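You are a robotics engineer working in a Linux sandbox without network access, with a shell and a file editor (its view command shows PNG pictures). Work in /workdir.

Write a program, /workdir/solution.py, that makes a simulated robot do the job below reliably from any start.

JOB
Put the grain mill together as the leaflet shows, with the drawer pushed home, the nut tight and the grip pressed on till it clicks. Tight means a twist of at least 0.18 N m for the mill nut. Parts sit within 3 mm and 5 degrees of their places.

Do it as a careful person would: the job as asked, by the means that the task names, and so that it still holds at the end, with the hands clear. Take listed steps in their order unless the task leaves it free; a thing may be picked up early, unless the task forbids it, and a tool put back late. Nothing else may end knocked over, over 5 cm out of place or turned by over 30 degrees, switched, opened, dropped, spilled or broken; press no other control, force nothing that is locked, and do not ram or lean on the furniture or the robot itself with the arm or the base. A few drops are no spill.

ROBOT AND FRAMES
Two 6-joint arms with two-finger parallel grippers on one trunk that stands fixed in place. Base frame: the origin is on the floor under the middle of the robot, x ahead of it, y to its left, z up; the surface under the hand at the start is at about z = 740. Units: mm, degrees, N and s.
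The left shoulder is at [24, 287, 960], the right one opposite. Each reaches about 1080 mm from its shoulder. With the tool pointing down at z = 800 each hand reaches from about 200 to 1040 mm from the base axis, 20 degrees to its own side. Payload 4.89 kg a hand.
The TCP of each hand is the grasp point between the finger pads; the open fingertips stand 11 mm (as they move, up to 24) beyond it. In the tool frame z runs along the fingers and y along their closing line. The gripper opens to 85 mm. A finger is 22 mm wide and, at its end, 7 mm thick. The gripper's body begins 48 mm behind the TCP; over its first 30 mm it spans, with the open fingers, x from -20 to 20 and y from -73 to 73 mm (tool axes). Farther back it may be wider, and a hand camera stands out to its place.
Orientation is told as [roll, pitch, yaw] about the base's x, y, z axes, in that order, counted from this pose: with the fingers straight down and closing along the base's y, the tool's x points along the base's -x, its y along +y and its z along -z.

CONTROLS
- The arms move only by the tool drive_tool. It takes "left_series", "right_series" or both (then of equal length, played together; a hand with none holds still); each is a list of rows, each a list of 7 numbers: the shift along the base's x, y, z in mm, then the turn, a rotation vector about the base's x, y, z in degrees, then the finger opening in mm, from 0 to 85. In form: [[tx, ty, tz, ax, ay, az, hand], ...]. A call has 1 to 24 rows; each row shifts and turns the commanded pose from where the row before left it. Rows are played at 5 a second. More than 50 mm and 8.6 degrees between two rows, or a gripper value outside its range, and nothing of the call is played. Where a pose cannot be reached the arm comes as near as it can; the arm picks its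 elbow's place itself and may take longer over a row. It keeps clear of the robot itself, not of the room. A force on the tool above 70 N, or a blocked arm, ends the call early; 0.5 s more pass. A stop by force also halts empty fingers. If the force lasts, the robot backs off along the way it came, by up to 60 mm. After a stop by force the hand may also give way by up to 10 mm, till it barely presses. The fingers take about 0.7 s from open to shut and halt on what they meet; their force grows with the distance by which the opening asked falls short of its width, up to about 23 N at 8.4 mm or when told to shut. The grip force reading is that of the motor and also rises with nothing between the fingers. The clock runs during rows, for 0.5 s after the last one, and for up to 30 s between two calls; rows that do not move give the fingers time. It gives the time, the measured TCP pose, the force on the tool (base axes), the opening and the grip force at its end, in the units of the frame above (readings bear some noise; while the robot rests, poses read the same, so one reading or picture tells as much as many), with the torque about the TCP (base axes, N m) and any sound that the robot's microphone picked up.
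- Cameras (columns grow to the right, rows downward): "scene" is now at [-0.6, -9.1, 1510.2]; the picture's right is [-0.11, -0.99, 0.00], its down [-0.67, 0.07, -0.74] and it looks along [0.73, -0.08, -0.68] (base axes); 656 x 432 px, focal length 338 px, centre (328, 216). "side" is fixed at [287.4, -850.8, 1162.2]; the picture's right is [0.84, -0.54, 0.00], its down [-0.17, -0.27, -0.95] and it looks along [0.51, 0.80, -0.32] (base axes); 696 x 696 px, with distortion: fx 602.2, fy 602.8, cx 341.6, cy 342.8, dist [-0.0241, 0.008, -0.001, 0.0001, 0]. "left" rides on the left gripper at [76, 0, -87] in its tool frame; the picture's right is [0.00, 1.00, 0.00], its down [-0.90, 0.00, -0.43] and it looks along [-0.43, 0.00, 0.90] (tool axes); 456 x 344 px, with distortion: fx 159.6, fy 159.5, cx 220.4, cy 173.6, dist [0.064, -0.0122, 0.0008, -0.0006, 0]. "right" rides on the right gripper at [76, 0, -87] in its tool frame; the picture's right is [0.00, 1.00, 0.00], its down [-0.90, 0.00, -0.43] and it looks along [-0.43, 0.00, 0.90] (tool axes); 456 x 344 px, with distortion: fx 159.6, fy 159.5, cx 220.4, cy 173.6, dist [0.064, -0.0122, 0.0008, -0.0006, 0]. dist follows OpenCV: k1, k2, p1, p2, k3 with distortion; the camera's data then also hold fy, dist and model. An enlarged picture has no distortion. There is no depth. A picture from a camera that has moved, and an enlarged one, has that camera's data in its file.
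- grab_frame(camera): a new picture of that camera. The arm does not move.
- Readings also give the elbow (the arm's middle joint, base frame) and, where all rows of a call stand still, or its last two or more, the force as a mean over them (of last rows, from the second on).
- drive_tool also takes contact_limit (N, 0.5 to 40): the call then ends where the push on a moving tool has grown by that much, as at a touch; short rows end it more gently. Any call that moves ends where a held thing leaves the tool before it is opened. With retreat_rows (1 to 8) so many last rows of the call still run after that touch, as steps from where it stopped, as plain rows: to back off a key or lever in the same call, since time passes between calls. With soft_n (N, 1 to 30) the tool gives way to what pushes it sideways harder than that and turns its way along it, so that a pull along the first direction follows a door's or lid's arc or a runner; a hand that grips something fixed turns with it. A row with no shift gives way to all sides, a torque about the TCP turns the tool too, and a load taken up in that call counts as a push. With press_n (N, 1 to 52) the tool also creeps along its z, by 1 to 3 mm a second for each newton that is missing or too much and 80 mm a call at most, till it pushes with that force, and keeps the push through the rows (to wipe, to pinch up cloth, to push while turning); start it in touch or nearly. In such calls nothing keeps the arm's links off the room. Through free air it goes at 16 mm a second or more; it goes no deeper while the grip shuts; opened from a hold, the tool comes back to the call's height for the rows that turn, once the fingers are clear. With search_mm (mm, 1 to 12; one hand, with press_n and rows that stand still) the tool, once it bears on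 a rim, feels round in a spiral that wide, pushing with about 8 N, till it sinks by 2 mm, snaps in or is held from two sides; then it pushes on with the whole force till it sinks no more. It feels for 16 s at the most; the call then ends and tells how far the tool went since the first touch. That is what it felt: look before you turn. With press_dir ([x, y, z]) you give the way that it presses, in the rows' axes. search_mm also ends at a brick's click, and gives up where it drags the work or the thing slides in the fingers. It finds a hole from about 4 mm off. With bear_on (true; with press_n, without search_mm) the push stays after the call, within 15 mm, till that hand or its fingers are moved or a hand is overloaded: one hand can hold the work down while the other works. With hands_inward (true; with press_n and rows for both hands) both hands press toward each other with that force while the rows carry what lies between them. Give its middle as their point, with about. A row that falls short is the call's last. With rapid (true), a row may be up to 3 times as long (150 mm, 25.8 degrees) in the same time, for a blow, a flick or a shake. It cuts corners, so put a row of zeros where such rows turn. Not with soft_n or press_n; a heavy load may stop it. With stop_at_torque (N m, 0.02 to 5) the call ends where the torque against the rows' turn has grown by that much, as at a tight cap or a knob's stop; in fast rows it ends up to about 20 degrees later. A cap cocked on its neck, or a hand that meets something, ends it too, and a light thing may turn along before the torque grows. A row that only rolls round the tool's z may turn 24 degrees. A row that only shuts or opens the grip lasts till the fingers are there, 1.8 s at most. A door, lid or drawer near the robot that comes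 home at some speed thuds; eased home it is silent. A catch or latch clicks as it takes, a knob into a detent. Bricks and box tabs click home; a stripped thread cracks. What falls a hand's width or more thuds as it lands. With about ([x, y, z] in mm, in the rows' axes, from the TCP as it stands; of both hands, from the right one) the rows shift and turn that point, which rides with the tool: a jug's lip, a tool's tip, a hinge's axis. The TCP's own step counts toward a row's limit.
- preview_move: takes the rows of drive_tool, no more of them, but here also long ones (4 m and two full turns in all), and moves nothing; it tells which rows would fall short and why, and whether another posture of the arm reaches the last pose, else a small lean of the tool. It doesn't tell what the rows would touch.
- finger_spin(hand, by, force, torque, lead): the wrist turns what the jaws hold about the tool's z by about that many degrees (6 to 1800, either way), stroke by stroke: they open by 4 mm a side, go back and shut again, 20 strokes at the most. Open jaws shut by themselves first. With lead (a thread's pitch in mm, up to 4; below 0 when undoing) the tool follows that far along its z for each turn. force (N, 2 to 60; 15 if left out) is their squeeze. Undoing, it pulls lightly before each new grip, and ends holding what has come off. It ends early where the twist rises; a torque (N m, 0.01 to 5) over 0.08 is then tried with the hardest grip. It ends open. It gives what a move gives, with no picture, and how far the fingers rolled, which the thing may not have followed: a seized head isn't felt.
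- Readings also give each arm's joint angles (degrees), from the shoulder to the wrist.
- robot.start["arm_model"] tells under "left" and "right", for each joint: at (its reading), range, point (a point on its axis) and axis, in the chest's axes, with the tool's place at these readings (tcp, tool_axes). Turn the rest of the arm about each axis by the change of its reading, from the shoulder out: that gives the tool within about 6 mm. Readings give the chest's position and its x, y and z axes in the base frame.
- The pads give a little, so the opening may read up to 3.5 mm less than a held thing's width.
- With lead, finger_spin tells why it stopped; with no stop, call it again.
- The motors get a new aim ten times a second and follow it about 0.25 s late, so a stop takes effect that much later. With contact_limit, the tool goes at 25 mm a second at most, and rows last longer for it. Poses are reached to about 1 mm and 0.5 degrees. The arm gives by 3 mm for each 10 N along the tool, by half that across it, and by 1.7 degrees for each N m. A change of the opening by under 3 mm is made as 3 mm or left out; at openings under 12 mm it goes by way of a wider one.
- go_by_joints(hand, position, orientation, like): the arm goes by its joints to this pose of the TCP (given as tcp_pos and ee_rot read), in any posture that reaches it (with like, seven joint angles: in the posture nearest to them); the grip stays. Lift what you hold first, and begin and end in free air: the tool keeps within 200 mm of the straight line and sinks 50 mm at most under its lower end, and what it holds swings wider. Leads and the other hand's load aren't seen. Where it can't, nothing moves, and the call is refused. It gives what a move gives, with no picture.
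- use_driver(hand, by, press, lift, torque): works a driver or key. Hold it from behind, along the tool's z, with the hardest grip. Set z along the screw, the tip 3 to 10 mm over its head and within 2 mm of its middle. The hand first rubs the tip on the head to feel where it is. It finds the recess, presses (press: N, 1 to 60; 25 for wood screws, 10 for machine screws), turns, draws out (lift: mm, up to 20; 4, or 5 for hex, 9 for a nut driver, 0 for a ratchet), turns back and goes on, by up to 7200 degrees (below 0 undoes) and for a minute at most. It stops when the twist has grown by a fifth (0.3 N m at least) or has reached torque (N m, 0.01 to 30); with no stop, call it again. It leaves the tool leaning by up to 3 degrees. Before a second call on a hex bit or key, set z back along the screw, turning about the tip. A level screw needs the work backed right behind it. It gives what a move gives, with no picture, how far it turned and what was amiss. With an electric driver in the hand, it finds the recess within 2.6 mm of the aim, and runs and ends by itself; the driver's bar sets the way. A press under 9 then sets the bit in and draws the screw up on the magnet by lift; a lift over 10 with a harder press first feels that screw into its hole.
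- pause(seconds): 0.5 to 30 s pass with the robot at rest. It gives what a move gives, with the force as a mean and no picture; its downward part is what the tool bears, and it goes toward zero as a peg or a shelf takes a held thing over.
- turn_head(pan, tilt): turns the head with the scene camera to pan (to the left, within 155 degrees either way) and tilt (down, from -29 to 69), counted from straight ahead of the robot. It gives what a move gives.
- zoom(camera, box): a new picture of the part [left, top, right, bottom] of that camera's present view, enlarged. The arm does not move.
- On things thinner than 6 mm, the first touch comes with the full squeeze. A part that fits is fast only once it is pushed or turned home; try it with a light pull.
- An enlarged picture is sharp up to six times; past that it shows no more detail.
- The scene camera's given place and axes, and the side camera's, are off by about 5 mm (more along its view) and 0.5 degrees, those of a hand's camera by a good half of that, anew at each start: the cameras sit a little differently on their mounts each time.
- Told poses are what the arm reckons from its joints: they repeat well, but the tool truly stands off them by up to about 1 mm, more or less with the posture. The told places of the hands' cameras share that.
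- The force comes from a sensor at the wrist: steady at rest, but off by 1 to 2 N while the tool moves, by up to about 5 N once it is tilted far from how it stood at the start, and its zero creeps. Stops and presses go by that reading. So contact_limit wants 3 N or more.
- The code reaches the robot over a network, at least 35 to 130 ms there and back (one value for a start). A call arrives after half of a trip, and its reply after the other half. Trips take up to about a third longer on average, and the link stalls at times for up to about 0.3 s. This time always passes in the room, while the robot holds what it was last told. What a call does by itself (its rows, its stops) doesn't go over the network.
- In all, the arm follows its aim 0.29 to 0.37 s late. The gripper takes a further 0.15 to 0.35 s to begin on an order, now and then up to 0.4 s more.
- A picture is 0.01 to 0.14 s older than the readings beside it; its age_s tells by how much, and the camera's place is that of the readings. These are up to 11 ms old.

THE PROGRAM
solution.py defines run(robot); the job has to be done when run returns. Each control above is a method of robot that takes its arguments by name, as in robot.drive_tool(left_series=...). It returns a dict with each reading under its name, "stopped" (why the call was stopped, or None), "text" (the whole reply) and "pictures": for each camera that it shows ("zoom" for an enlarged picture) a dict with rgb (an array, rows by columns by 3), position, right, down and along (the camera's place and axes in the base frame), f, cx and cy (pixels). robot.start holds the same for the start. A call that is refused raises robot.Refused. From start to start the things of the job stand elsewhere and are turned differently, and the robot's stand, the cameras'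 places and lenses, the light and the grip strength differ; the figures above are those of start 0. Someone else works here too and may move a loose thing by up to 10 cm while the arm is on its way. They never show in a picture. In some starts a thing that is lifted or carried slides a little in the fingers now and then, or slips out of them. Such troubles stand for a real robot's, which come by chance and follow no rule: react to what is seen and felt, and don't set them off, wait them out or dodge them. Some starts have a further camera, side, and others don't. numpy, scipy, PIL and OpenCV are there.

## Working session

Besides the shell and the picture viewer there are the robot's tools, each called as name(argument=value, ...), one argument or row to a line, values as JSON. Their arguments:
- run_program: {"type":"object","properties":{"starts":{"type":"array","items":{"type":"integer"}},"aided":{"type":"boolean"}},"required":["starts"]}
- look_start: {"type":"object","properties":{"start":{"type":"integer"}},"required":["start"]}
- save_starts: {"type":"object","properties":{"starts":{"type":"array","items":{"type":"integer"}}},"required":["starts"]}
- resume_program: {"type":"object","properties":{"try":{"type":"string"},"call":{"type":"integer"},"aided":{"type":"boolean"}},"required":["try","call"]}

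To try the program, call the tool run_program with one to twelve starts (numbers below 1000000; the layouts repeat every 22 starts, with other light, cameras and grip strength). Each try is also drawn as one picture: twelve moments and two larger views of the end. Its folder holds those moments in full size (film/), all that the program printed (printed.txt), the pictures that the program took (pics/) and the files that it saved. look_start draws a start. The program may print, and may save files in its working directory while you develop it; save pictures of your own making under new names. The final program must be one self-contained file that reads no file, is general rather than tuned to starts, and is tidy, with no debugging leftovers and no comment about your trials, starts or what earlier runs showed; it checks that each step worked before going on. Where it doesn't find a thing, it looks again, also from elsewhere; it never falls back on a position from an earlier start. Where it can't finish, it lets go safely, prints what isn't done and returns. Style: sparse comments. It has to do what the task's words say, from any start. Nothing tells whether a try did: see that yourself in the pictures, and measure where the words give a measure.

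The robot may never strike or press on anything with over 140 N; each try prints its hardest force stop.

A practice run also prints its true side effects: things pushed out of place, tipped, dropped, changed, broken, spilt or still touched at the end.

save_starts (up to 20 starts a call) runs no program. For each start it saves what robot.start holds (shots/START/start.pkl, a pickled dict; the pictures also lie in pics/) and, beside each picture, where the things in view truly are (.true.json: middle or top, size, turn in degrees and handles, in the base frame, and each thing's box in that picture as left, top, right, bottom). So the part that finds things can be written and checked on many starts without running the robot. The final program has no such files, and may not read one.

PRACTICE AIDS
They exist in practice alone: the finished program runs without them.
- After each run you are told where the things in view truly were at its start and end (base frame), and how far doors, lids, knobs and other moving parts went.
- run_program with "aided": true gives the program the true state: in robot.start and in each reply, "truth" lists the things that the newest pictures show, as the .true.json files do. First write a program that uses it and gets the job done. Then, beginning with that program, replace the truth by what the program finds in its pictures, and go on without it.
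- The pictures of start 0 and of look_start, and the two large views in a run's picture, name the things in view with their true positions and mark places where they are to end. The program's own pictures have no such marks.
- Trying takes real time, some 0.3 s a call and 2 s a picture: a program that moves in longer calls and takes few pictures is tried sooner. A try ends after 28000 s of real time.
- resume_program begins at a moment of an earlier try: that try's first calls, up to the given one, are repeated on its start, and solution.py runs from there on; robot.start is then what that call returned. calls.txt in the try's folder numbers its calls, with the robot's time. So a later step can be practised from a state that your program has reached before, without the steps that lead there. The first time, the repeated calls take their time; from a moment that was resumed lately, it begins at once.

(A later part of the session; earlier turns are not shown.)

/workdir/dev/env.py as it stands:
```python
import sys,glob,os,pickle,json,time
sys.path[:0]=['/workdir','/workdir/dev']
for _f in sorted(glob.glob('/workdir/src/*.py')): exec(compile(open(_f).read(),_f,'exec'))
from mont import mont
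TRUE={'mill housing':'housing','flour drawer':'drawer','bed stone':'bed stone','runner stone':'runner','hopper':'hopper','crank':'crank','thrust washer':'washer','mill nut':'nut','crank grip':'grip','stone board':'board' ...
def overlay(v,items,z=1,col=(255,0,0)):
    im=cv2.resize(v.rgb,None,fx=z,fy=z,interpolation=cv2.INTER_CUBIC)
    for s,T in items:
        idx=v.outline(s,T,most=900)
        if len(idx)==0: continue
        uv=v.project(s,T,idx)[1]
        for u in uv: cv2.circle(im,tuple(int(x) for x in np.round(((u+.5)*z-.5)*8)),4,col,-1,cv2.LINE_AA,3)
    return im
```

run_program(
  starts=[1,2,3,4],
  aided=true,
)

```text
start 1: the program ran to its end; ended at 224 s after 127 calls; force stops 0; side effects: none; picture: runs/023_start1/film.png
truly, at the start (base frame, mm): mill housing middle [825.0, 35.0, 841.0], turned -83.0 degrees; bed stone middle [666.0, 217.0, 758.0], turned -115.0 degrees; runner stone middle [713.0, 345.0, 790.0], turned -92.0 degrees; hopper middle [814.0, 225.0, 795.0], turned -6.0 degrees; crank middle [933.0, -292.0, 763.0], turned 167.0 degrees; thrust washer middle [817.0, -282.0, 758.0], turned -93.0 degrees; flour drawer middle [700.0, -171.0, 774.0], turned -1.0 degrees; crank grip middle [836.0, -129.0, 761.0], turned 30.0 degrees; mill nut middle [653.0, -272.0, 748.0], turned 2.0 degrees; stone board middle [786.0, 283.0, 744.0], turned -92.0 degrees; crank board middle [820.0, -212.0, 748.0], turned -93.0 degrees
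truly, at the end (base frame, mm): mill housing middle [623.0, 38.0, 841.0], turned -79.0 degrees; bed stone middle [666.0, 217.0, 758.0], turned -115.0 degrees; runner stone middle [713.0, 345.0, 790.0], turned -92.0 degrees; hopper middle [814.0, 225.0, 795.0], turned -6.0 degrees; crank middle [933.0, -292.0, 763.0], turned 167.0 degrees; thrust washer middle [817.0, -282.0, 758.0], turned -93.0 degrees; flour drawer middle [607.0, 35.0, 780.0], turned -79.0 degrees; crank grip middle [834.0, -126.0, 761.0], turned 78.0 degrees; mill nut middle [653.0, -272.0, 748.0], turned 2.0 degrees; stone board middle [786.0, 283.0, 744.0], turned -92.0 degrees; crank board middle [820.0, -212.0, 748.0], turned -93.0 degrees
SETBACK the drawer does not sit in its place

start 2: the program ran to its end; ended at 205 s after 117 calls; force stops 0; side effects: none; picture: runs/023_start2/film.png
truly, at the start (base frame, mm): mill housing middle [798.0, 135.0, 841.0], turned 87.0 degrees; bed stone middle [726.0, 350.0, 758.0], turned -155.0 degrees; runner stone middle [780.0, 430.0, 790.0], turned -90.0 degrees; hopper middle [919.0, 372.0, 795.0], turned -112.0 degrees; crank middle [922.0, -77.0, 771.0], turned -90.0 degrees; thrust washer middle [837.0, -174.0, 758.0], turned -90.0 degrees; flour drawer middle [770.0, -48.0, 774.0], turned 156.0 degrees; crank grip middle [976.0, -301.0, 753.0], turned -141.0 degrees; mill nut middle [719.0, -174.0, 756.0], turned -74.0 degrees; stone board middle [855.0, 370.0, 744.0], turned -90.0 degrees; crank board middle [837.0, -104.0, 748.0], turned -90.0 degrees
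truly, at the end (base frame, mm): mill housing middle [642.0, 134.0, 841.0], turned 75.0 degrees; bed stone middle [726.0, 350.0, 758.0], turned -155.0 degrees; runner stone middle [780.0, 430.0, 790.0], turned -90.0 degrees; hopper middle [919.0, 372.0, 795.0], turned -112.0 degrees; crank middle [922.0, -77.0, 771.0], turned -90.0 degrees; thrust washer middle [837.0, -174.0, 758.0], turned -90.0 degrees; flour drawer middle [658.0, 131.0, 780.0], turned 75.0 degrees; crank grip middle [976.0, -301.0, 753.0], turned -141.0 degrees; mill nut middle [719.0, -174.0, 756.0], turned -74.0 degrees; crank board middle [837.0, -104.0, 748.0], turned -90.0 degrees; stone board middle [855.0, 370.0, 744.0], turned -90.0 degrees; mill leaflet middle [1114.0, 98.0, 873.0], turned -87.0 degrees
SETBACK the drawer does not sit in its place

start 3: the program ran to its end; ended at 480 s after 275 calls; force stops 0; side effects: none; picture: runs/023_start3/film.png
truly, at the start (base frame, mm): mill housing middle [885.0, -72.0, 841.0], turned 80.0 degrees; bed stone middle [794.0, 154.0, 758.0], turned 11.0 degrees; runner stone middle [826.0, 235.0, 790.0], turned -79.0 degrees; hopper middle [954.0, 250.0, 795.0], turned 31.0 degrees; crank middle [990.0, -283.0, 771.0], turned -90.0 degrees; thrust washer middle [905.0, -380.0, 758.0], turned -90.0 degrees; flour drawer middle [785.0, -251.0, 774.0], turned 84.0 degrees; crank grip middle [890.0, -205.0, 761.0], turned -178.0 degrees; mill nut middle [799.0, -385.0, 756.0], turned -36.0 degrees; crank board middle [905.0, -310.0, 748.0], turned -90.0 degrees
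truly, at the end (base frame, mm): mill housing middle [695.0, -71.0, 841.0], turned 53.0 degrees; bed stone middle [695.0, -71.0, 834.0], turned 53.0 degrees; runner stone middle [696.0, -71.0, 886.0], turned -126.0 degrees; hopper middle [695.0, -71.0, 868.0], turned 5.0 degrees; crank middle [703.0, -60.0, 935.0], turned 55.0 degrees; thrust washer middle [907.0, -373.0, 756.0], turned -63.0 degrees; flour drawer middle [709.0, -81.0, 780.0], turned 53.0 degrees; crank grip middle [890.0, -202.0, 761.0], turned 134.0 degrees; mill nut middle [799.0, -385.0, 756.0], turned -36.0 degrees; crank board middle [905.0, -310.0, 748.0], turned -90.0 degrees; mill leaflet middle [1171.0, -194.0, 873.0], turned -93.0 degrees
SETBACK the fingers did not close on the washer

start 4: the program ran to its end; ended at 221 s after 114 calls; force stops 0; side effects: none; picture: runs/023_start4/film.png
truly, at the start (base frame, mm): mill housing middle [864.0, -2.0, 841.0], turned -89.0 degrees; bed stone middle [717.0, 183.0, 758.0], turned 161.0 degrees; runner stone middle [768.0, 313.0, 790.0], turned -96.0 degrees; hopper middle [912.0, 223.0, 795.0], turned -11.0 degrees; crank middle [940.0, -233.0, 771.0], turned -90.0 degrees; thrust washer middle [855.0, -330.0, 758.0], turned -90.0 degrees; flour drawer middle [825.0, -207.0, 774.0], turned -128.0 degrees; crank grip middle [978.0, -365.0, 761.0], turned -76.0 degrees; mill nut middle [737.0, -334.0, 756.0], turned 15.0 degrees; crank board middle [855.0, -260.0, 748.0], turned -90.0 degrees
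truly, at the end (base frame, mm): mill housing middle [639.0, 1.0, 841.0], turned -75.0 degrees; bed stone middle [717.0, 183.0, 758.0], turned 161.0 degrees; runner stone middle [768.0, 313.0, 790.0], turned -96.0 degrees; hopper middle [912.0, 223.0, 795.0], turned -11.0 degrees; crank middle [940.0, -233.0, 771.0], turned -90.0 degrees; thrust washer middle [855.0, -330.0, 758.0], turned -90.0 degrees; flour drawer middle [622.0, -3.0, 780.0], turned -75.0 degrees; crank grip middle [978.0, -365.0, 761.0], turned -76.0 degrees; mill nut middle [737.0, -334.0, 756.0], turned 15.0 degrees; crank board middle [855.0, -260.0, 748.0], turned -90.0 degrees; stone board middle [836.0, 246.0, 744.0], turned -96.0 degrees
SETBACK the drawer does not sit in its place
```

```bash
cd /workdir; ls; wc -l src/*.py dev/*.py; cat solution.py; cat dev/harness.py
```

```text
__pycache__
dev
lib0.py
mont.py
pics
runs
shots
show_truth.py
solution.py
src
start0
   194 src/a_geo.py
   105 src/b_parts.py
   144 src/c_see.py
   229 src/cc_find.py
   177 src/d_arm.py
   210 src/e_hand.py
    37 src/ee_grasp.py
   119 src/f_cell.py
   247 src/g_work.py
   301 src/h_job.py
    55 dev/dims.py
    13 dev/env.py
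    44 dev/harness.py
    72 dev/measure.py
     9 dev/measure2.py
    13 dev/sv.py
    24 dev/t_col.py
    19 dev/t_find.py
    14 dev/t_g.py
    29 dev/t_kin.py
    10 dev/t_leaf.py
     6 dev/t_mem.py
    19 dev/t_misc.py
     8 dev/t_notch.py
    12 dev/t_seat.py
    11 dev/t_show.py
  2121 total
exec(open('/workdir/dev/harness.py').read())
def run(robot):
    c=make(robot)
    try:
        c.explore(); save_state(c,'explored'); c.draw_near(); save_state(c,'near')
        for n in PARTS:
            c.fit_part(n); save_state(c,n.replace(' ','_'))
        for h in c.hands: h.travel(h.home)
    except Setback as e:
        log('SETBACK',e); print('SETBACK',e); save_state(c,'fail')
        for h in c.hands: snap('fail',h.tiles(),[])
exec(open('/workdir/dev/env.py').read())
TRUTH={}; STATE={'n':0,'cell':None}
np.set_printoptions(suppress=True,precision=2,linewidth=200)
def log(*a):
    c=STATE['cell']; t=c.reading['time_s'] if c else 0
    with open('log.txt','a') as f: print(f'{t:6.1f}',*a,file=f)
def dump_view(v):
    return dict(pic=dict(rgb=v.rgb,f=v.f,cx=v.centre[0]-PIXEL_SHIFT,cy=v.centre[1]-PIXEL_SHIFT,position=v.told[:3,3],right=v.told[:3,0],down=v.told[:3,1],along=v.told[:3,2]),hand=v.camera,pose=v.blockers[0][1],w=[k for k,g in Gripper.made.items() if g.shape is v.blockers[0][0]][0],
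      load=[([k for k,s in SHAPES.items() if s is b[0]][0],b[1]) for b in v.blockers[1:]],mount=v.mounts[v.camera])
def snap(tag,views,items):
    STATE['n']+=1; f=f"snap_{STATE['n']:03d}_{tag.replace(' ','_')}"; c=STATE['cell']
    if not views: return
    cv2.imwrite(f+'.jpg',np.hstack([cv2.resize(overlay(v,items),(456,344)) for v in views])[...,::-1],[cv2.IMWRITE_JPEG_QUALITY,92])
    pickle.dump(dict(views=[dump_view(v) for v in views],poses=dict(c.poses),fit=[T for _,T in items],truth=dict(TRUTH)),open(f+'.pkl','wb'))
def err(name,T):
    n=name.split(':')[0]; tr=[t for k,t in TRUTH.items() if TRUE.get(k)==n]
    if T is None or not tr: return ''
    P=apply(T,SHAPES[n].tris.reshape(-1,3)); m=apply(T,SHAPES[n].middle); t=min(tr,key=lambda t:np.linalg.norm(t['centre']-m))
    return f"ERR{(m-t['centre']).round(1)} yaw{wrap(heading(T[:3,0])-t['yaw']):.1f} t{t['tilt']}"
class Spy:
    def __init__(s,robot): s.r=robot; s.start=robot.start; s.Refused=robot.Refused; s.n=0; s.see(robot.start)
    def see(s,r):
        for t in r.get('truth',[]): TRUTH[t['name']]=t
    def __getattr__(s,name):
        def f(**k):
            s.n+=1; r=getattr(s.r,name)(**k); s.see(r)
            if name not in('zoom','grab_frame'):
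                with open('replies.txt','a') as o: print(s.n,name,{a:b for a,b in k.items() if 'series' not in a},r['text'].replace('\n','; ')[:1500],file=o)
            return r
        return f
def save_state(c,tag):
    c.call('pause',seconds=0.5)
    pickle.dump(dict(poses=c.poses,fitted=c.fitted,mounts=c.mounts,unexplored=c.unexplored,truth=TRUTH,n=c.robot.n,start={k:c.robot.start[k] for k in('arm_model','chest position','pictures')},
      hands=[(h.opening,h.holds,h.hold,h.held_width) for h in c.hands],extra={k:v for k,v in c.__dict__.items() if k not in('robot','reading','hands','mounts','poses','fitted','unexplored')}),open(f'state_{tag}.pkl','wb'))
    log("STATE",tag,c.robot.n)
def make(robot,state=None):
    spy=Spy(robot)
    if state:
        S=pickle.load(open(state,'rb')); spy.start={**robot.start,**S['start']}; spy.n=S['n']
    c=Assembler(spy); c.reading=robot.start; STATE['cell']=c
    if state:
        c.poses,c.fitted,c.unexplored=S['poses'],S['fitted'],S['unexplored']; c.mounts.update(S['mounts']); TRUTH.update(S['truth']); c.__dict__.update(S['extra'])
        for h,v in zip(c.hands,S['hands']): h.opening,h.holds,h.hold,h.held_width=v
    return c
```

```bash
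cd /workdir; cat src/a_geo.py src/b_parts.py src/c_see.py
```

```text
"""Assembles the grain mill: finds each part by fitting its shape to the hand cameras' pictures, plans a
clear grasp and path, fits the part by sight and touch, and checks it before going on."""
import itertools
from collections import namedtuple
from functools import cached_property

import cv2
import numpy as np
from scipy.spatial import cKDTree
from scipy.spatial.transform import Rotation

UP = np.array([0.0, 0.0, 1.0])


# ---------------------------------------------------------------- poses

def turn(axis, degrees):
    axis = np.eye(3)['xyz'.index(axis)] if isinstance(axis, str) else unit(axis)
    T = np.eye(4)
    T[:3, :3] = Rotation.from_rotvec(axis * degrees, degrees=True).as_matrix()
    return T


def shift(x=0.0, y=0.0, z=0.0):
    T = np.eye(4)
    T[:3, 3] = x, y, z
    return T


def inverse(T):
    I = np.eye(4)
    I[:3, :3] = T[:3, :3].T
    I[:3, 3] = -T[:3, :3].T @ T[:3, 3]
    return I


def apply(T, points):
    return np.asarray(points, float) @ T[:3, :3].T + T[:3, 3]


def unit(v):
    v = np.asarray(v, float)
    return v / np.maximum(np.linalg.norm(v, axis=-1, keepdims=True), 1e-12)


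def wrap(angle, period=360.0):
    return (angle + period / 2) % period - period / 2


def heading(v):
    return float(np.degrees(np.arctan2(v[1], v[0])))


def angle_between(a, b):
    return float(np.degrees(np.arccos(np.clip(unit(a) @ unit(b), -1, 1))))


def twist_between(A, B):
    return Rotation.from_matrix(B[:3, :3] @ A[:3, :3].T).as_rotvec(degrees=True)


def distance(A, B):
    return float(np.linalg.norm(A[:3, 3] - B[:3, 3]))


def nudged(T, step, about=None):
    """T shifted by step[:3] and turned by step[3:] (degrees) round a point, by default its own origin."""
    about = T[:3, 3] if about is None else about
    D = np.eye(4)
    D[:3, :3] = Rotation.from_rotvec(step[3:], degrees=True).as_matrix()
    D[:3, 3] = about + step[:3] - D[:3, :3] @ about
    return D @ T


# ---------------------------------------------------------------- shapes

class Shape:
    """Coloured triangles, and edges that each know the normals of their two faces."""

    def __init__(self):
        self.tris, self.paint, self.edges = [], [], []
        self.frame = np.eye(4)

    def at(self, frame):
        self.frame = frame
        return self

    def face(self, corners, paint):
        corners = apply(self.frame, corners)
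        for i in range(1, len(corners) - 1):
            self.tris.append(corners[[0, i, i + 1]])
            self.paint.append(paint)
        return self

    def edge(self, a, b, n1, n2, sharp=True):
        R = self.frame[:3, :3]
        self.edges.append([*apply(self.frame, a), *apply(self.frame, b), *R @ n1, *R @ n2, sharp])

    def wall(self, outline, z0, z1, paint, rims=(True, True)):
        outline = np.asarray(outline, float)
        sides = np.roll(outline, -1, 0) - outline
        normals = unit(np.c_[sides[:, 1], -sides[:, 0], np.zeros(len(sides))])
        for i, (a, b) in enumerate(zip(outline, outline + sides)):
            self.face([(*a, z0), (*b, z0), (*b, z1), (*a, z1)], paint)
            self.edge((*a, z0), (*a, z1), normals[i - 1], normals[i], normals[i - 1] @ normals[i] < 0.8)
            for z, n, wanted in ((z0, -UP, rims[0]), (z1, UP, rims[1])):
                if wanted:
                    self.edge((*a, z), (*b, z), normals[i], n)
        return self

    def prism(self, outline, z0, z1, paint, rims=(True, True)):
        self.face([(*p, z1) for p in outline], paint)
        self.face([(*p, z0) for p in outline[::-1]], paint)
        return self.wall(outline, z0, z1, paint, rims)

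    def box(self, x0, x1, y0, y1, z0, z1, paint, rims=(True, True)):
        return self.prism(rectangle(x0, x1, y0, y1), z0, z1, paint, rims)

    def lathe(self, profile, paint, n=36):
        """Turns (radius, height) points, listed with the solid on their left, about z."""
        profile = np.asarray(profile, float)
        paints = [paint] * len(profile) if isinstance(paint, str) else paint
        slopes = unit(np.diff(profile, axis=0))

        def point(j, k):
            a = 2 * np.pi * k / n
            return profile[j, 0] * np.cos(a), profile[j, 0] * np.sin(a), profile[j, 1]

        def normal(j, k):
            a = 2 * np.pi * (k + 0.5) / n
            return np.array([slopes[j, 1] * np.cos(a), slopes[j, 1] * np.sin(a), -slopes[j, 0]])

        for j, k in itertools.product(range(len(slopes)), range(n)):
            self.face([point(j, k), point(j, k + 1), point(j + 1, k + 1), point(j + 1, k)], paints[j])
            self.edge(point(j, k), point(j + 1, k), normal(j, k - 1), normal(j, k), False)
            if j and profile[j, 0] > 0:
                sharp = slopes[j - 1] @ slopes[j] < 0.75 or paints[j - 1] != paints[j]
                self.edge(point(j, k), point(j, k + 1), normal(j - 1, k), normal(j, k), sharp)
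        return self

    def done(self, spacing=2.0):
        tris, edges = np.array(self.tris), np.array(self.edges, float)
        cross = np.cross(tris[:, 1] - tris[:, 0], tris[:, 2] - tris[:, 0])
        area = np.linalg.norm(cross, axis=1) / 2
        real = area > 1e-6
        self.tris, self.normals, area = tris[real], unit(cross[real]), area[real]
        self.paint = np.array(self.paint)[real]

        length = np.linalg.norm(edges[:, 3:6] - edges[:, :3], axis=1)
        counts = np.maximum(1, np.round(length / spacing)).astype(int)
        self.owner = np.repeat(np.arange(len(edges)), counts)
        self.along = np.concatenate([(np.arange(c) + 0.5) / c for c in counts])[:, None]
        e = edges[self.owner]
        self.dots = e[:, :3] + self.along * (e[:, 3:6] - e[:, :3])
        self.tangents, self.sides = unit(e[:, 3:6] - e[:, :3]), e[:, 6:12].reshape(-1, 2, 3)
        self.sharp, self.span = e[:, 12] > 0, (length / counts)[self.owner]

        rng = np.random.default_rng(0)
        count = int(np.clip(area.sum() / 20, 600, 3000))
        self.skin_face = rng.permutation(np.searchsorted(np.cumsum(area), (np.arange(count) + 0.5) / count * area.sum()))
        self.skin = np.einsum('nk,nkj->nj', rng.dirichlet(np.ones(3), count), self.tris[self.skin_face])
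        corners = self.tris.reshape(-1, 3)
        self.low, self.high = corners.min(0), corners.max(0)
        self.middle = (self.low + self.high) / 2
        self.radius = float(np.linalg.norm(corners - self.middle, axis=1).max())
        cloud = np.vstack([corners, self.dots, self.skin])
        self.cloud = cloud[np.unique(np.floor(cloud / 5).astype(int), axis=0, return_index=True)[1]]
        return self

    def exposed(self, pose, count=60):
        """A few surface points and edge points that are not turned towards the floor."""
        up = pose[2, :3]
        skin = np.flatnonzero(self.normals[self.skin_face] @ up > -0.1)[:count]
        level = self.sides @ up
        dots = np.flatnonzero(np.where(self.sharp, level.max(1) > -0.1, np.abs(level.mean(1)) < 0.65))
        return skin, np.random.default_rng(0).permutation(dots)[:2 * count]


def rectangle(x0, x1, y0, y1):
    return [(x0, y0), (x1, y0), (x1, y1), (x0, y1)]


def arc(x, y, radius, start, end, n):
    return [(x + radius * np.cos(a), y + radius * np.sin(a)) for a in np.radians(np.linspace(start, end, n))]


def rounded_square(half, radius):
    c = half - radius
    return [p for k, (x, y) in enumerate(((c, c), (-c, c), (-c, -c), (c, -c)))
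            for p in arc(x, y, radius, 90 * k, 90 * k + 90, 6)]


def hexagon(across, start=0.0):
    return arc(0, 0, across / np.sqrt(3), start, start + 300, 6)
# ---------------------------------------------------------------- the things on the table (mm)

TABLE = 740.0
BOARD = 8.0
SHAFT_TOP = 203.0
CRANK_THROW = 85.0


def housing_shape():
    s = Shape().prism(rounded_square(84.7, 18), 0, 13.5, 'iron')
    s.wall([(-54.7, -49.3), (-43.3, -49.3), (-43.3, 48), (43.3, 48), (43.3, -49.3), (54.7, -49.3), (54.7, 60),
            (-54.7, 60)], 13.5, 70, 'wood', (True, False))
    s.box(-58.6, 58.6, -51, 62.6, 70, 80.8, 'wood')
    s.lathe([(33.4, 80.8), (33.4, 83.8), (0, 83.8)], 'steel', 48).box(-25.8, 25.8, -1.9, 1.9, 83.8, 87.6, 'steel')
    return s.lathe([(3.9, 83.8), (3.9, SHAFT_TOP - 1.1), (2.8, SHAFT_TOP), (0, SHAFT_TOP)], 'steel', 16).done(2.5)


def drawer_shape():
    s = Shape().box(-51.6, 51.6, -7.6, 0, 0, 52.4, 'wood').box(-39, 39, 89.3, 93.5, 0, 49.8, 'wood')
    s.prism([(37.3, 0), (42.1, 0), (42.1, 91), (39.5, 93.5), (37.3, 93.5)], 0, 51.7, 'wood')
    s.prism([(-37.3, 93.5), (-39.5, 93.5), (-42.1, 91), (-42.1, 0), (-37.3, 0)], 0, 51.7, 'wood')
    s.box(-37.3, 37.3, 0, 89.3, 0, 4, 'wood', (False, False))
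    s.at(shift(z=27.8) @ turn('x', 90))
    return s.lathe([(4.5, 7.6), (4.5, 15.2), (8.5, 17), (8.5, 27), (0, 27)], 'brass', 20).done(2.5)


def bed_shape():
    return Shape().lathe([(4.4, 0), (29, 0), (29, 20), (4.4, 20), (4.4, 0)], 'granite', 48).done()


def hex_shape():
    s = Shape().wall(hexagon(17.1, 30), 75.5, 83, 'steel')
    for a, b in zip(hexagon(17.1, 30), hexagon(17.1, 90)):
        s.face([(*np.multiply(a, 0.46), 83), (*a, 83), (*b, 83), (*np.multiply(b, 0.46), 83)], 'steel')
    return s


def runner_shape():
    s = hex_shape().lathe([(4.5, 0), (29, 0), (29, 19.6), (11.8, 19.6), (11.8, 74.3), (10.8, 75.5), (8, 75.5)],
                          ['granite'] * 3 + ['steel'] * 3, 48)
    return s.lathe([(5.2, 83.02), (4.5, 83.02), (4.5, 0), (5.2, -0.02)], 'dark', 20).done()


def hopper_shape():
    profile = [(34.5, 0), (38.1, 0), (38.1, 46.2), (26.4, 53.2), (52.7, 76), (52.7, 92), (53.2, 92.1), (53.2, 94.3),
               (49, 94.3), (49, 76.2), (18.9, 52.2), (18.9, 48), (34.5, 42), (34.5, 0)]
    return Shape().lathe(profile, ['cream'] * 6 + ['iron'] * 2 + ['cream'] * 5, 48).done(2.5)


def crank_shape():
    hub = arc(0, 0, 16.6, 44, 141, 9)
    side = arc(CRANK_THROW, 0, 11.1, 0, 131, 9) + hub + [(-29.7, 10.5)]
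    outline = side + [(x, -y) for x, y in side[:0:-1]]
    s = Shape().wall(outline, 0, 7.8, 'iron').wall(hexagon(17.5, 30)[::-1], 0, 7.8, 'iron')
    pieces = [arc(CRANK_THROW, 0, 11.1, 0, 345, 24), [(8.8, -11.6), (78, -8.4), (78, 8.4), (8.8, 11.6)],
              rectangle(-30, -8.8, -10.5, 10.5)]
    for a in (30, 90, 210, 270):
        pieces.append(arc(0, 0, 10.1, a + 60, a, 2) + arc(0, 0, 16.6, a, a + 60, 5))
    for piece in pieces:
        s.face([(*p, 7.8) for p in piece], 'iron').face([(*p, 0) for p in piece[::-1]], 'iron')
    s.at(shift(-47.8)).lathe([(0, 0), (20.8, 0), (20.8, 10.2), (0, 10.2)], 'iron')
    return s.at(shift(CRANK_THROW)).lathe([(3.6, 7.8), (3.6, 28.8), (2.6, 29.8), (0, 29.8)], 'steel', 16).done()


def washer_shape():
    return Shape().lathe([(4.25, 0), (12.8, 0), (12.8, 3.8), (4.25, 3.8), (4.25, 0)], 'steel').done()


def nut_shape():
    return Shape().lathe([(4.2, 0), (7.2, 0), (7.2, 5), (14.8, 5), (14.8, 16.2), (4.2, 16.2), (4.2, 0)], 'brass').done()


def grip_shape():
    profile = [(0, 20), (3.9, 20), (3.9, 0), (8.5, 0), (10.2, 9.7), (14, 22.7), (15.1, 30.9), (12.1, 38.4), (0, 41.5)]
    return Shape().lathe(profile, 'wood').done()


def rests_shape():
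    s = Shape()
    for x, y, half_x, half_y in ((29, 84.5, 4.5, 24.5), (-88, 84.5, 4.5, 24.5), (69.5, 0, 4, 15)):
        s.box(x - half_x, x + half_x, y - half_y, y + half_y, BOARD, 2 * BOARD, 'board')
    return s.done()


def leaflet_shape():
    s = Shape().box(-210, 210, -96, 96.5, 0, 5, 'paper', (False, False)).at(shift(0, -99, 6) @ turn('x', -30.6))
    for z in range(0, 300, 10):
        s.face([(x, 0, h) for x, h in rectangle(-210, 210, z, z + 10)], 'paper')
    s.face([(x, -0.1, z) for x, z in rectangle(87, 154.5, 10.5, 79)], 'iron')
    lines = [((-203, 96), (203, 96)), ((-203, 183), (203, 183)), ((-101.5, 9), (-101.5, 183)), ((49, 9), (49, 96))]
    for corners in (rectangle(-210, 210, 0, 300), rectangle(87, 154.5, 10.5, 79)):
        lines += zip(corners, corners[1:] + corners[:1])
    front = np.array([0.0, -1.0, 0.0])
    for a, b in lines:
        s.edge((a[0], 0, a[1]), (b[0], 0, b[1]), front, front)
    return s.done(6)


SHAPES = {'housing': housing_shape(), 'drawer': drawer_shape(), 'bed stone': bed_shape(), 'runner': runner_shape(),
          'hopper': hopper_shape(), 'crank': crank_shape(), 'washer': washer_shape(), 'nut': nut_shape(),
          'grip': grip_shape(), 'rests': rests_shape(), 'leaflet': leaflet_shape(),
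          'board': Shape().box(-120, 120, -130, 130, 0, BOARD, 'board').done(4)}
HEX = hex_shape().done(0.7)
SHAFT_TIP = Shape().at(shift(z=SHAFT_TOP)).lathe([(3.9, -14), (3.9, -1.1), (2.8, 0), (0, 0)], 'steel', 32).done(0.7)
PIN_TIP = Shape().at(shift(CRANK_THROW)).lathe([(3.6, 8), (3.6, 28.3), (2.4, 29.9), (0, 29.9)], 'steel', 32).done(0.7)
# ---------------------------------------------------------------- pictures

PIXEL_SHIFT = -0.5
FAINT_EDGE = 3.0


def hidden(eye, q, things, slack=1.0):
    """Which points (in the eye's frame) lie behind one of the (shape, pose) things."""
    covered = np.zeros(len(q), bool)
    rays = unit(q)
    ends = (q - slack * rays).astype(np.float32)
    for shape, pose in things:
        T = inverse(eye) @ pose
        middle = apply(T, shape.middle)
        near = np.flatnonzero(~covered & (np.linalg.norm(np.cross(rays, middle), axis=1) < shape.radius))
        if not len(near):
            continue
        tris, normals = apply(T, shape.tris), shape.normals @ T[:3, :3].T
        offset = np.einsum('ij,ij->i', normals, tris[:, 0])
        tris, normals, offset = tris[offset < 0], normals[offset < 0], offset[offset < 0]
        hit = ends[near] @ normals.T.astype(np.float32) < offset
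        for a, b in ((1, 0), (2, 1), (0, 2)):
            hit &= ends[near] @ np.cross(tris[:, a], tris[:, b]).T.astype(np.float32) >= 0
        covered[near] = hit.any(1)
    return covered


class View:
    """An enlarged picture with its camera; `mounts` holds each camera's correction."""

    def __init__(self, picture, camera, mounts, blockers=()):
        self.rgb = np.asarray(picture['rgb'])
        self.height, self.width = self.rgb.shape[:2]
        self.f, self.centre = float(picture['f']), np.array([picture['cx'], picture['cy']], float) + PIXEL_SHIFT
        self.told = shift(*picture['position'])
        axes = np.array([picture['right'], picture['down'], picture['along']], float).T
        self.told[:3, :3] = Rotation.from_matrix(axes).as_matrix()
        self.camera, self.mounts, self.blockers = camera, mounts, list(blockers)
        self.tone = np.sqrt(cv2.GaussianBlur(self.rgb.astype(np.float32), (0, 0), 0.7) + 6) * 20

    @property
    def pose(self):
        return self.told @ self.mounts[self.camera]

    def local(self, points):
        return apply(inverse(self.pose), points)

    def pixels(self, q):
        return self.centre + self.f * q[..., :2] / np.maximum(q[..., 2:], 1e-3)

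    def within(self, uv, margin=3):
        return (uv > margin).all(-1) & (uv[..., 0] < self.width - 1 - margin) & (uv[..., 1] < self.height - 1 - margin)

    def index(self, uv):
        ij = (uv + 0.5).astype(np.int32)
        return np.clip(ij[..., 1], 0, self.height - 1), np.clip(ij[..., 0], 0, self.width - 1)

    def silhouette(self, things, grow=0):
        mask = np.zeros((self.height, self.width), np.uint8)
        for shape, pose in things:
            q = self.local(apply(pose, shape.tris))
            for corners in self.pixels(q[(q[..., 2] > 22).all(1)]):
                cv2.fillConvexPoly(mask, np.round(np.clip(corners, -9000, 9000)).astype(np.int32), 1)
        return cv2.dilate(mask, np.ones((2 * grow + 1,) * 2, np.uint8)) > 0

    def clear_pixels(self):
        clear = ~self.silhouette(self.blockers, 8)
        clear[[0, -1]] = clear[:, [0, -1]] = False
        return clear.astype(np.uint8)

    def outline(self, shape, pose, others=(), most=500):
        """Indices of the shape's edge points that this view should show."""
        T = inverse(self.pose) @ pose
        q = apply(T, shape.dots)
        facing = np.einsum('nkj,nj->nk', shape.sides @ T[:3, :3].T, q) < 0
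        shown = np.where(shape.sharp, facing.any(1), facing[:, 0] != facing[:, 1])
        index = np.flatnonzero(shown & (q[:, 2] > 20) & self.within(self.pixels(q)))
        if len(index) > 2 * most:
            index = index[np.linspace(0, len(index) - 1, 2 * most).astype(int)]
        index = index[~hidden(self.pose, q[index], [(shape, pose), *others, *(b for b in self.blockers if b[0] is not shape)])]
        return index[np.linspace(0, len(index) - 1, min(most, len(index))).astype(int)]

    def project(self, shape, pose, index):
        """Camera points, pixels, picture normals and picture lengths of the indexed edge points."""
        T = inverse(self.pose) @ pose
        q, t = apply(T, shape.dots[index]), shape.tangents[index] @ T[:3, :3].T
        run = t[:, :2] - q[:, :2] * t[:, 2:] / q[:, 2:]
        normal = unit(np.c_[-run[:, 1], run[:, 0]])
        return q, self.pixels(q), normal, np.minimum(np.linalg.norm(run, axis=1), 1) * shape.span[index]

    def steps_across(self, uv, normal, reach):
        """Offsets along each normal, and the strength of the picture's edge where it peaks there."""
        count = int(np.ceil(reach)) + 2
        offsets = np.arange(-count, count + 1.0)
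        sideways = np.c_[normal[:, 1], -normal[:, 0]]
        line = uv[:, None] + offsets[None, :, None] * normal[:, None]
        profile = sum(cv2.remap(self.tone, (line + s * sideways[:, None]).astype(np.float32), None, cv2.INTER_LINEAR,
                                borderMode=cv2.BORDER_REPLICATE) for s in (-2, -0.7, 0.7, 2)) / 4
        change = (profile[:, 2:] - profile[:, :-2]) / 2
        grey = change.mean(2)
        slope = np.sqrt(grey ** 2 + 3 * ((change - grey[..., None]) ** 2).mean(2))
        before, here, after = slope[:, :-2], slope[:, 1:-1], slope[:, 2:]
        peak = (here >= before) & (here > after)
        exact = offsets[2:-2] + np.where(peak, 0.5 * (before - after) / np.minimum(before - 2 * here + after, -1e-6), 0)
        return exact, np.where(peak, here ** 2 / (here ** 2 + FAINT_EDGE ** 2), 0)

    def match(self, shape, pose, index, reach):
        """For each edge point: miss (mm), weight, and the direction in which moving it closes the miss."""
        q, uv, normal, length = self.project(shape, pose, index)
        scale = q[:, 2] / self.f
        sigma = np.maximum(reach / scale, 1.0)[:, None]
        offsets, strength = self.steps_across(uv, normal, min(2.5 * sigma.max(), 45))
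        merit = strength * np.exp(-0.5 * (offsets / sigma) ** 2)
        best = (np.arange(len(q)), merit.argmax(1))
        pull = np.c_[normal, -np.einsum('ij,ij->i', normal, q[:, :2]) / q[:, 2]]
        return offsets[best] * scale, merit[best], length, pull, q


def fit(shape, pose, views, spread, reaches=(3, 2, 1.2, 0.7, 0.4), others=(), axes=np.eye(3), mount_spread=None):
    """Moves the shape onto the views' edges. `spread` is how far it may be off along and about `axes`; with
    `mount_spread` the camera's mount is corrected too. Returns the pose and the share of its edges that show."""
    prior = np.diag(1 / np.square(np.r_[spread, [1e-4] * 6 if mount_spread is None else mount_spread]))
    basis, moved, share = np.kron(np.eye(2), axes), np.zeros(12), 0.0
    for k, reach in enumerate(np.repeat(reaches, 2)):
        if k % 4 == 0:
            shown = [view.outline(shape, pose, others) for view in views]
        middle = apply(pose, shape.middle)
        H, g, found, total = prior.copy(), -prior @ moved, 0.0, 1e-9
        for view, index in zip(views, shown):
            if len(index) < 5:
                continue
            miss, merit, length, pull, q = view.match(shape, pose, index, reach)
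            push = pull @ view.pose[:3, :3].T
            J = np.c_[np.c_[push, np.radians(np.cross(apply(view.pose, q) - middle, push))] @ basis,
                      -pull, -np.radians(np.cross(q, pull))]
            H += J.T @ (J * (merit * length)[:, None])
            g += J.T @ (merit * length * miss)
            found, total = found + merit @ length, total + length.sum()
        step = np.linalg.solve(H, g)
        moved += step
        pose, share = nudged(pose, basis @ step[:6], middle), found / total
        if mount_spread is not None:
            views[0].mounts[views[0].camera] = views[0].mounts[views[0].camera] @ nudged(np.eye(4), step[6:])
    return pose, share
```

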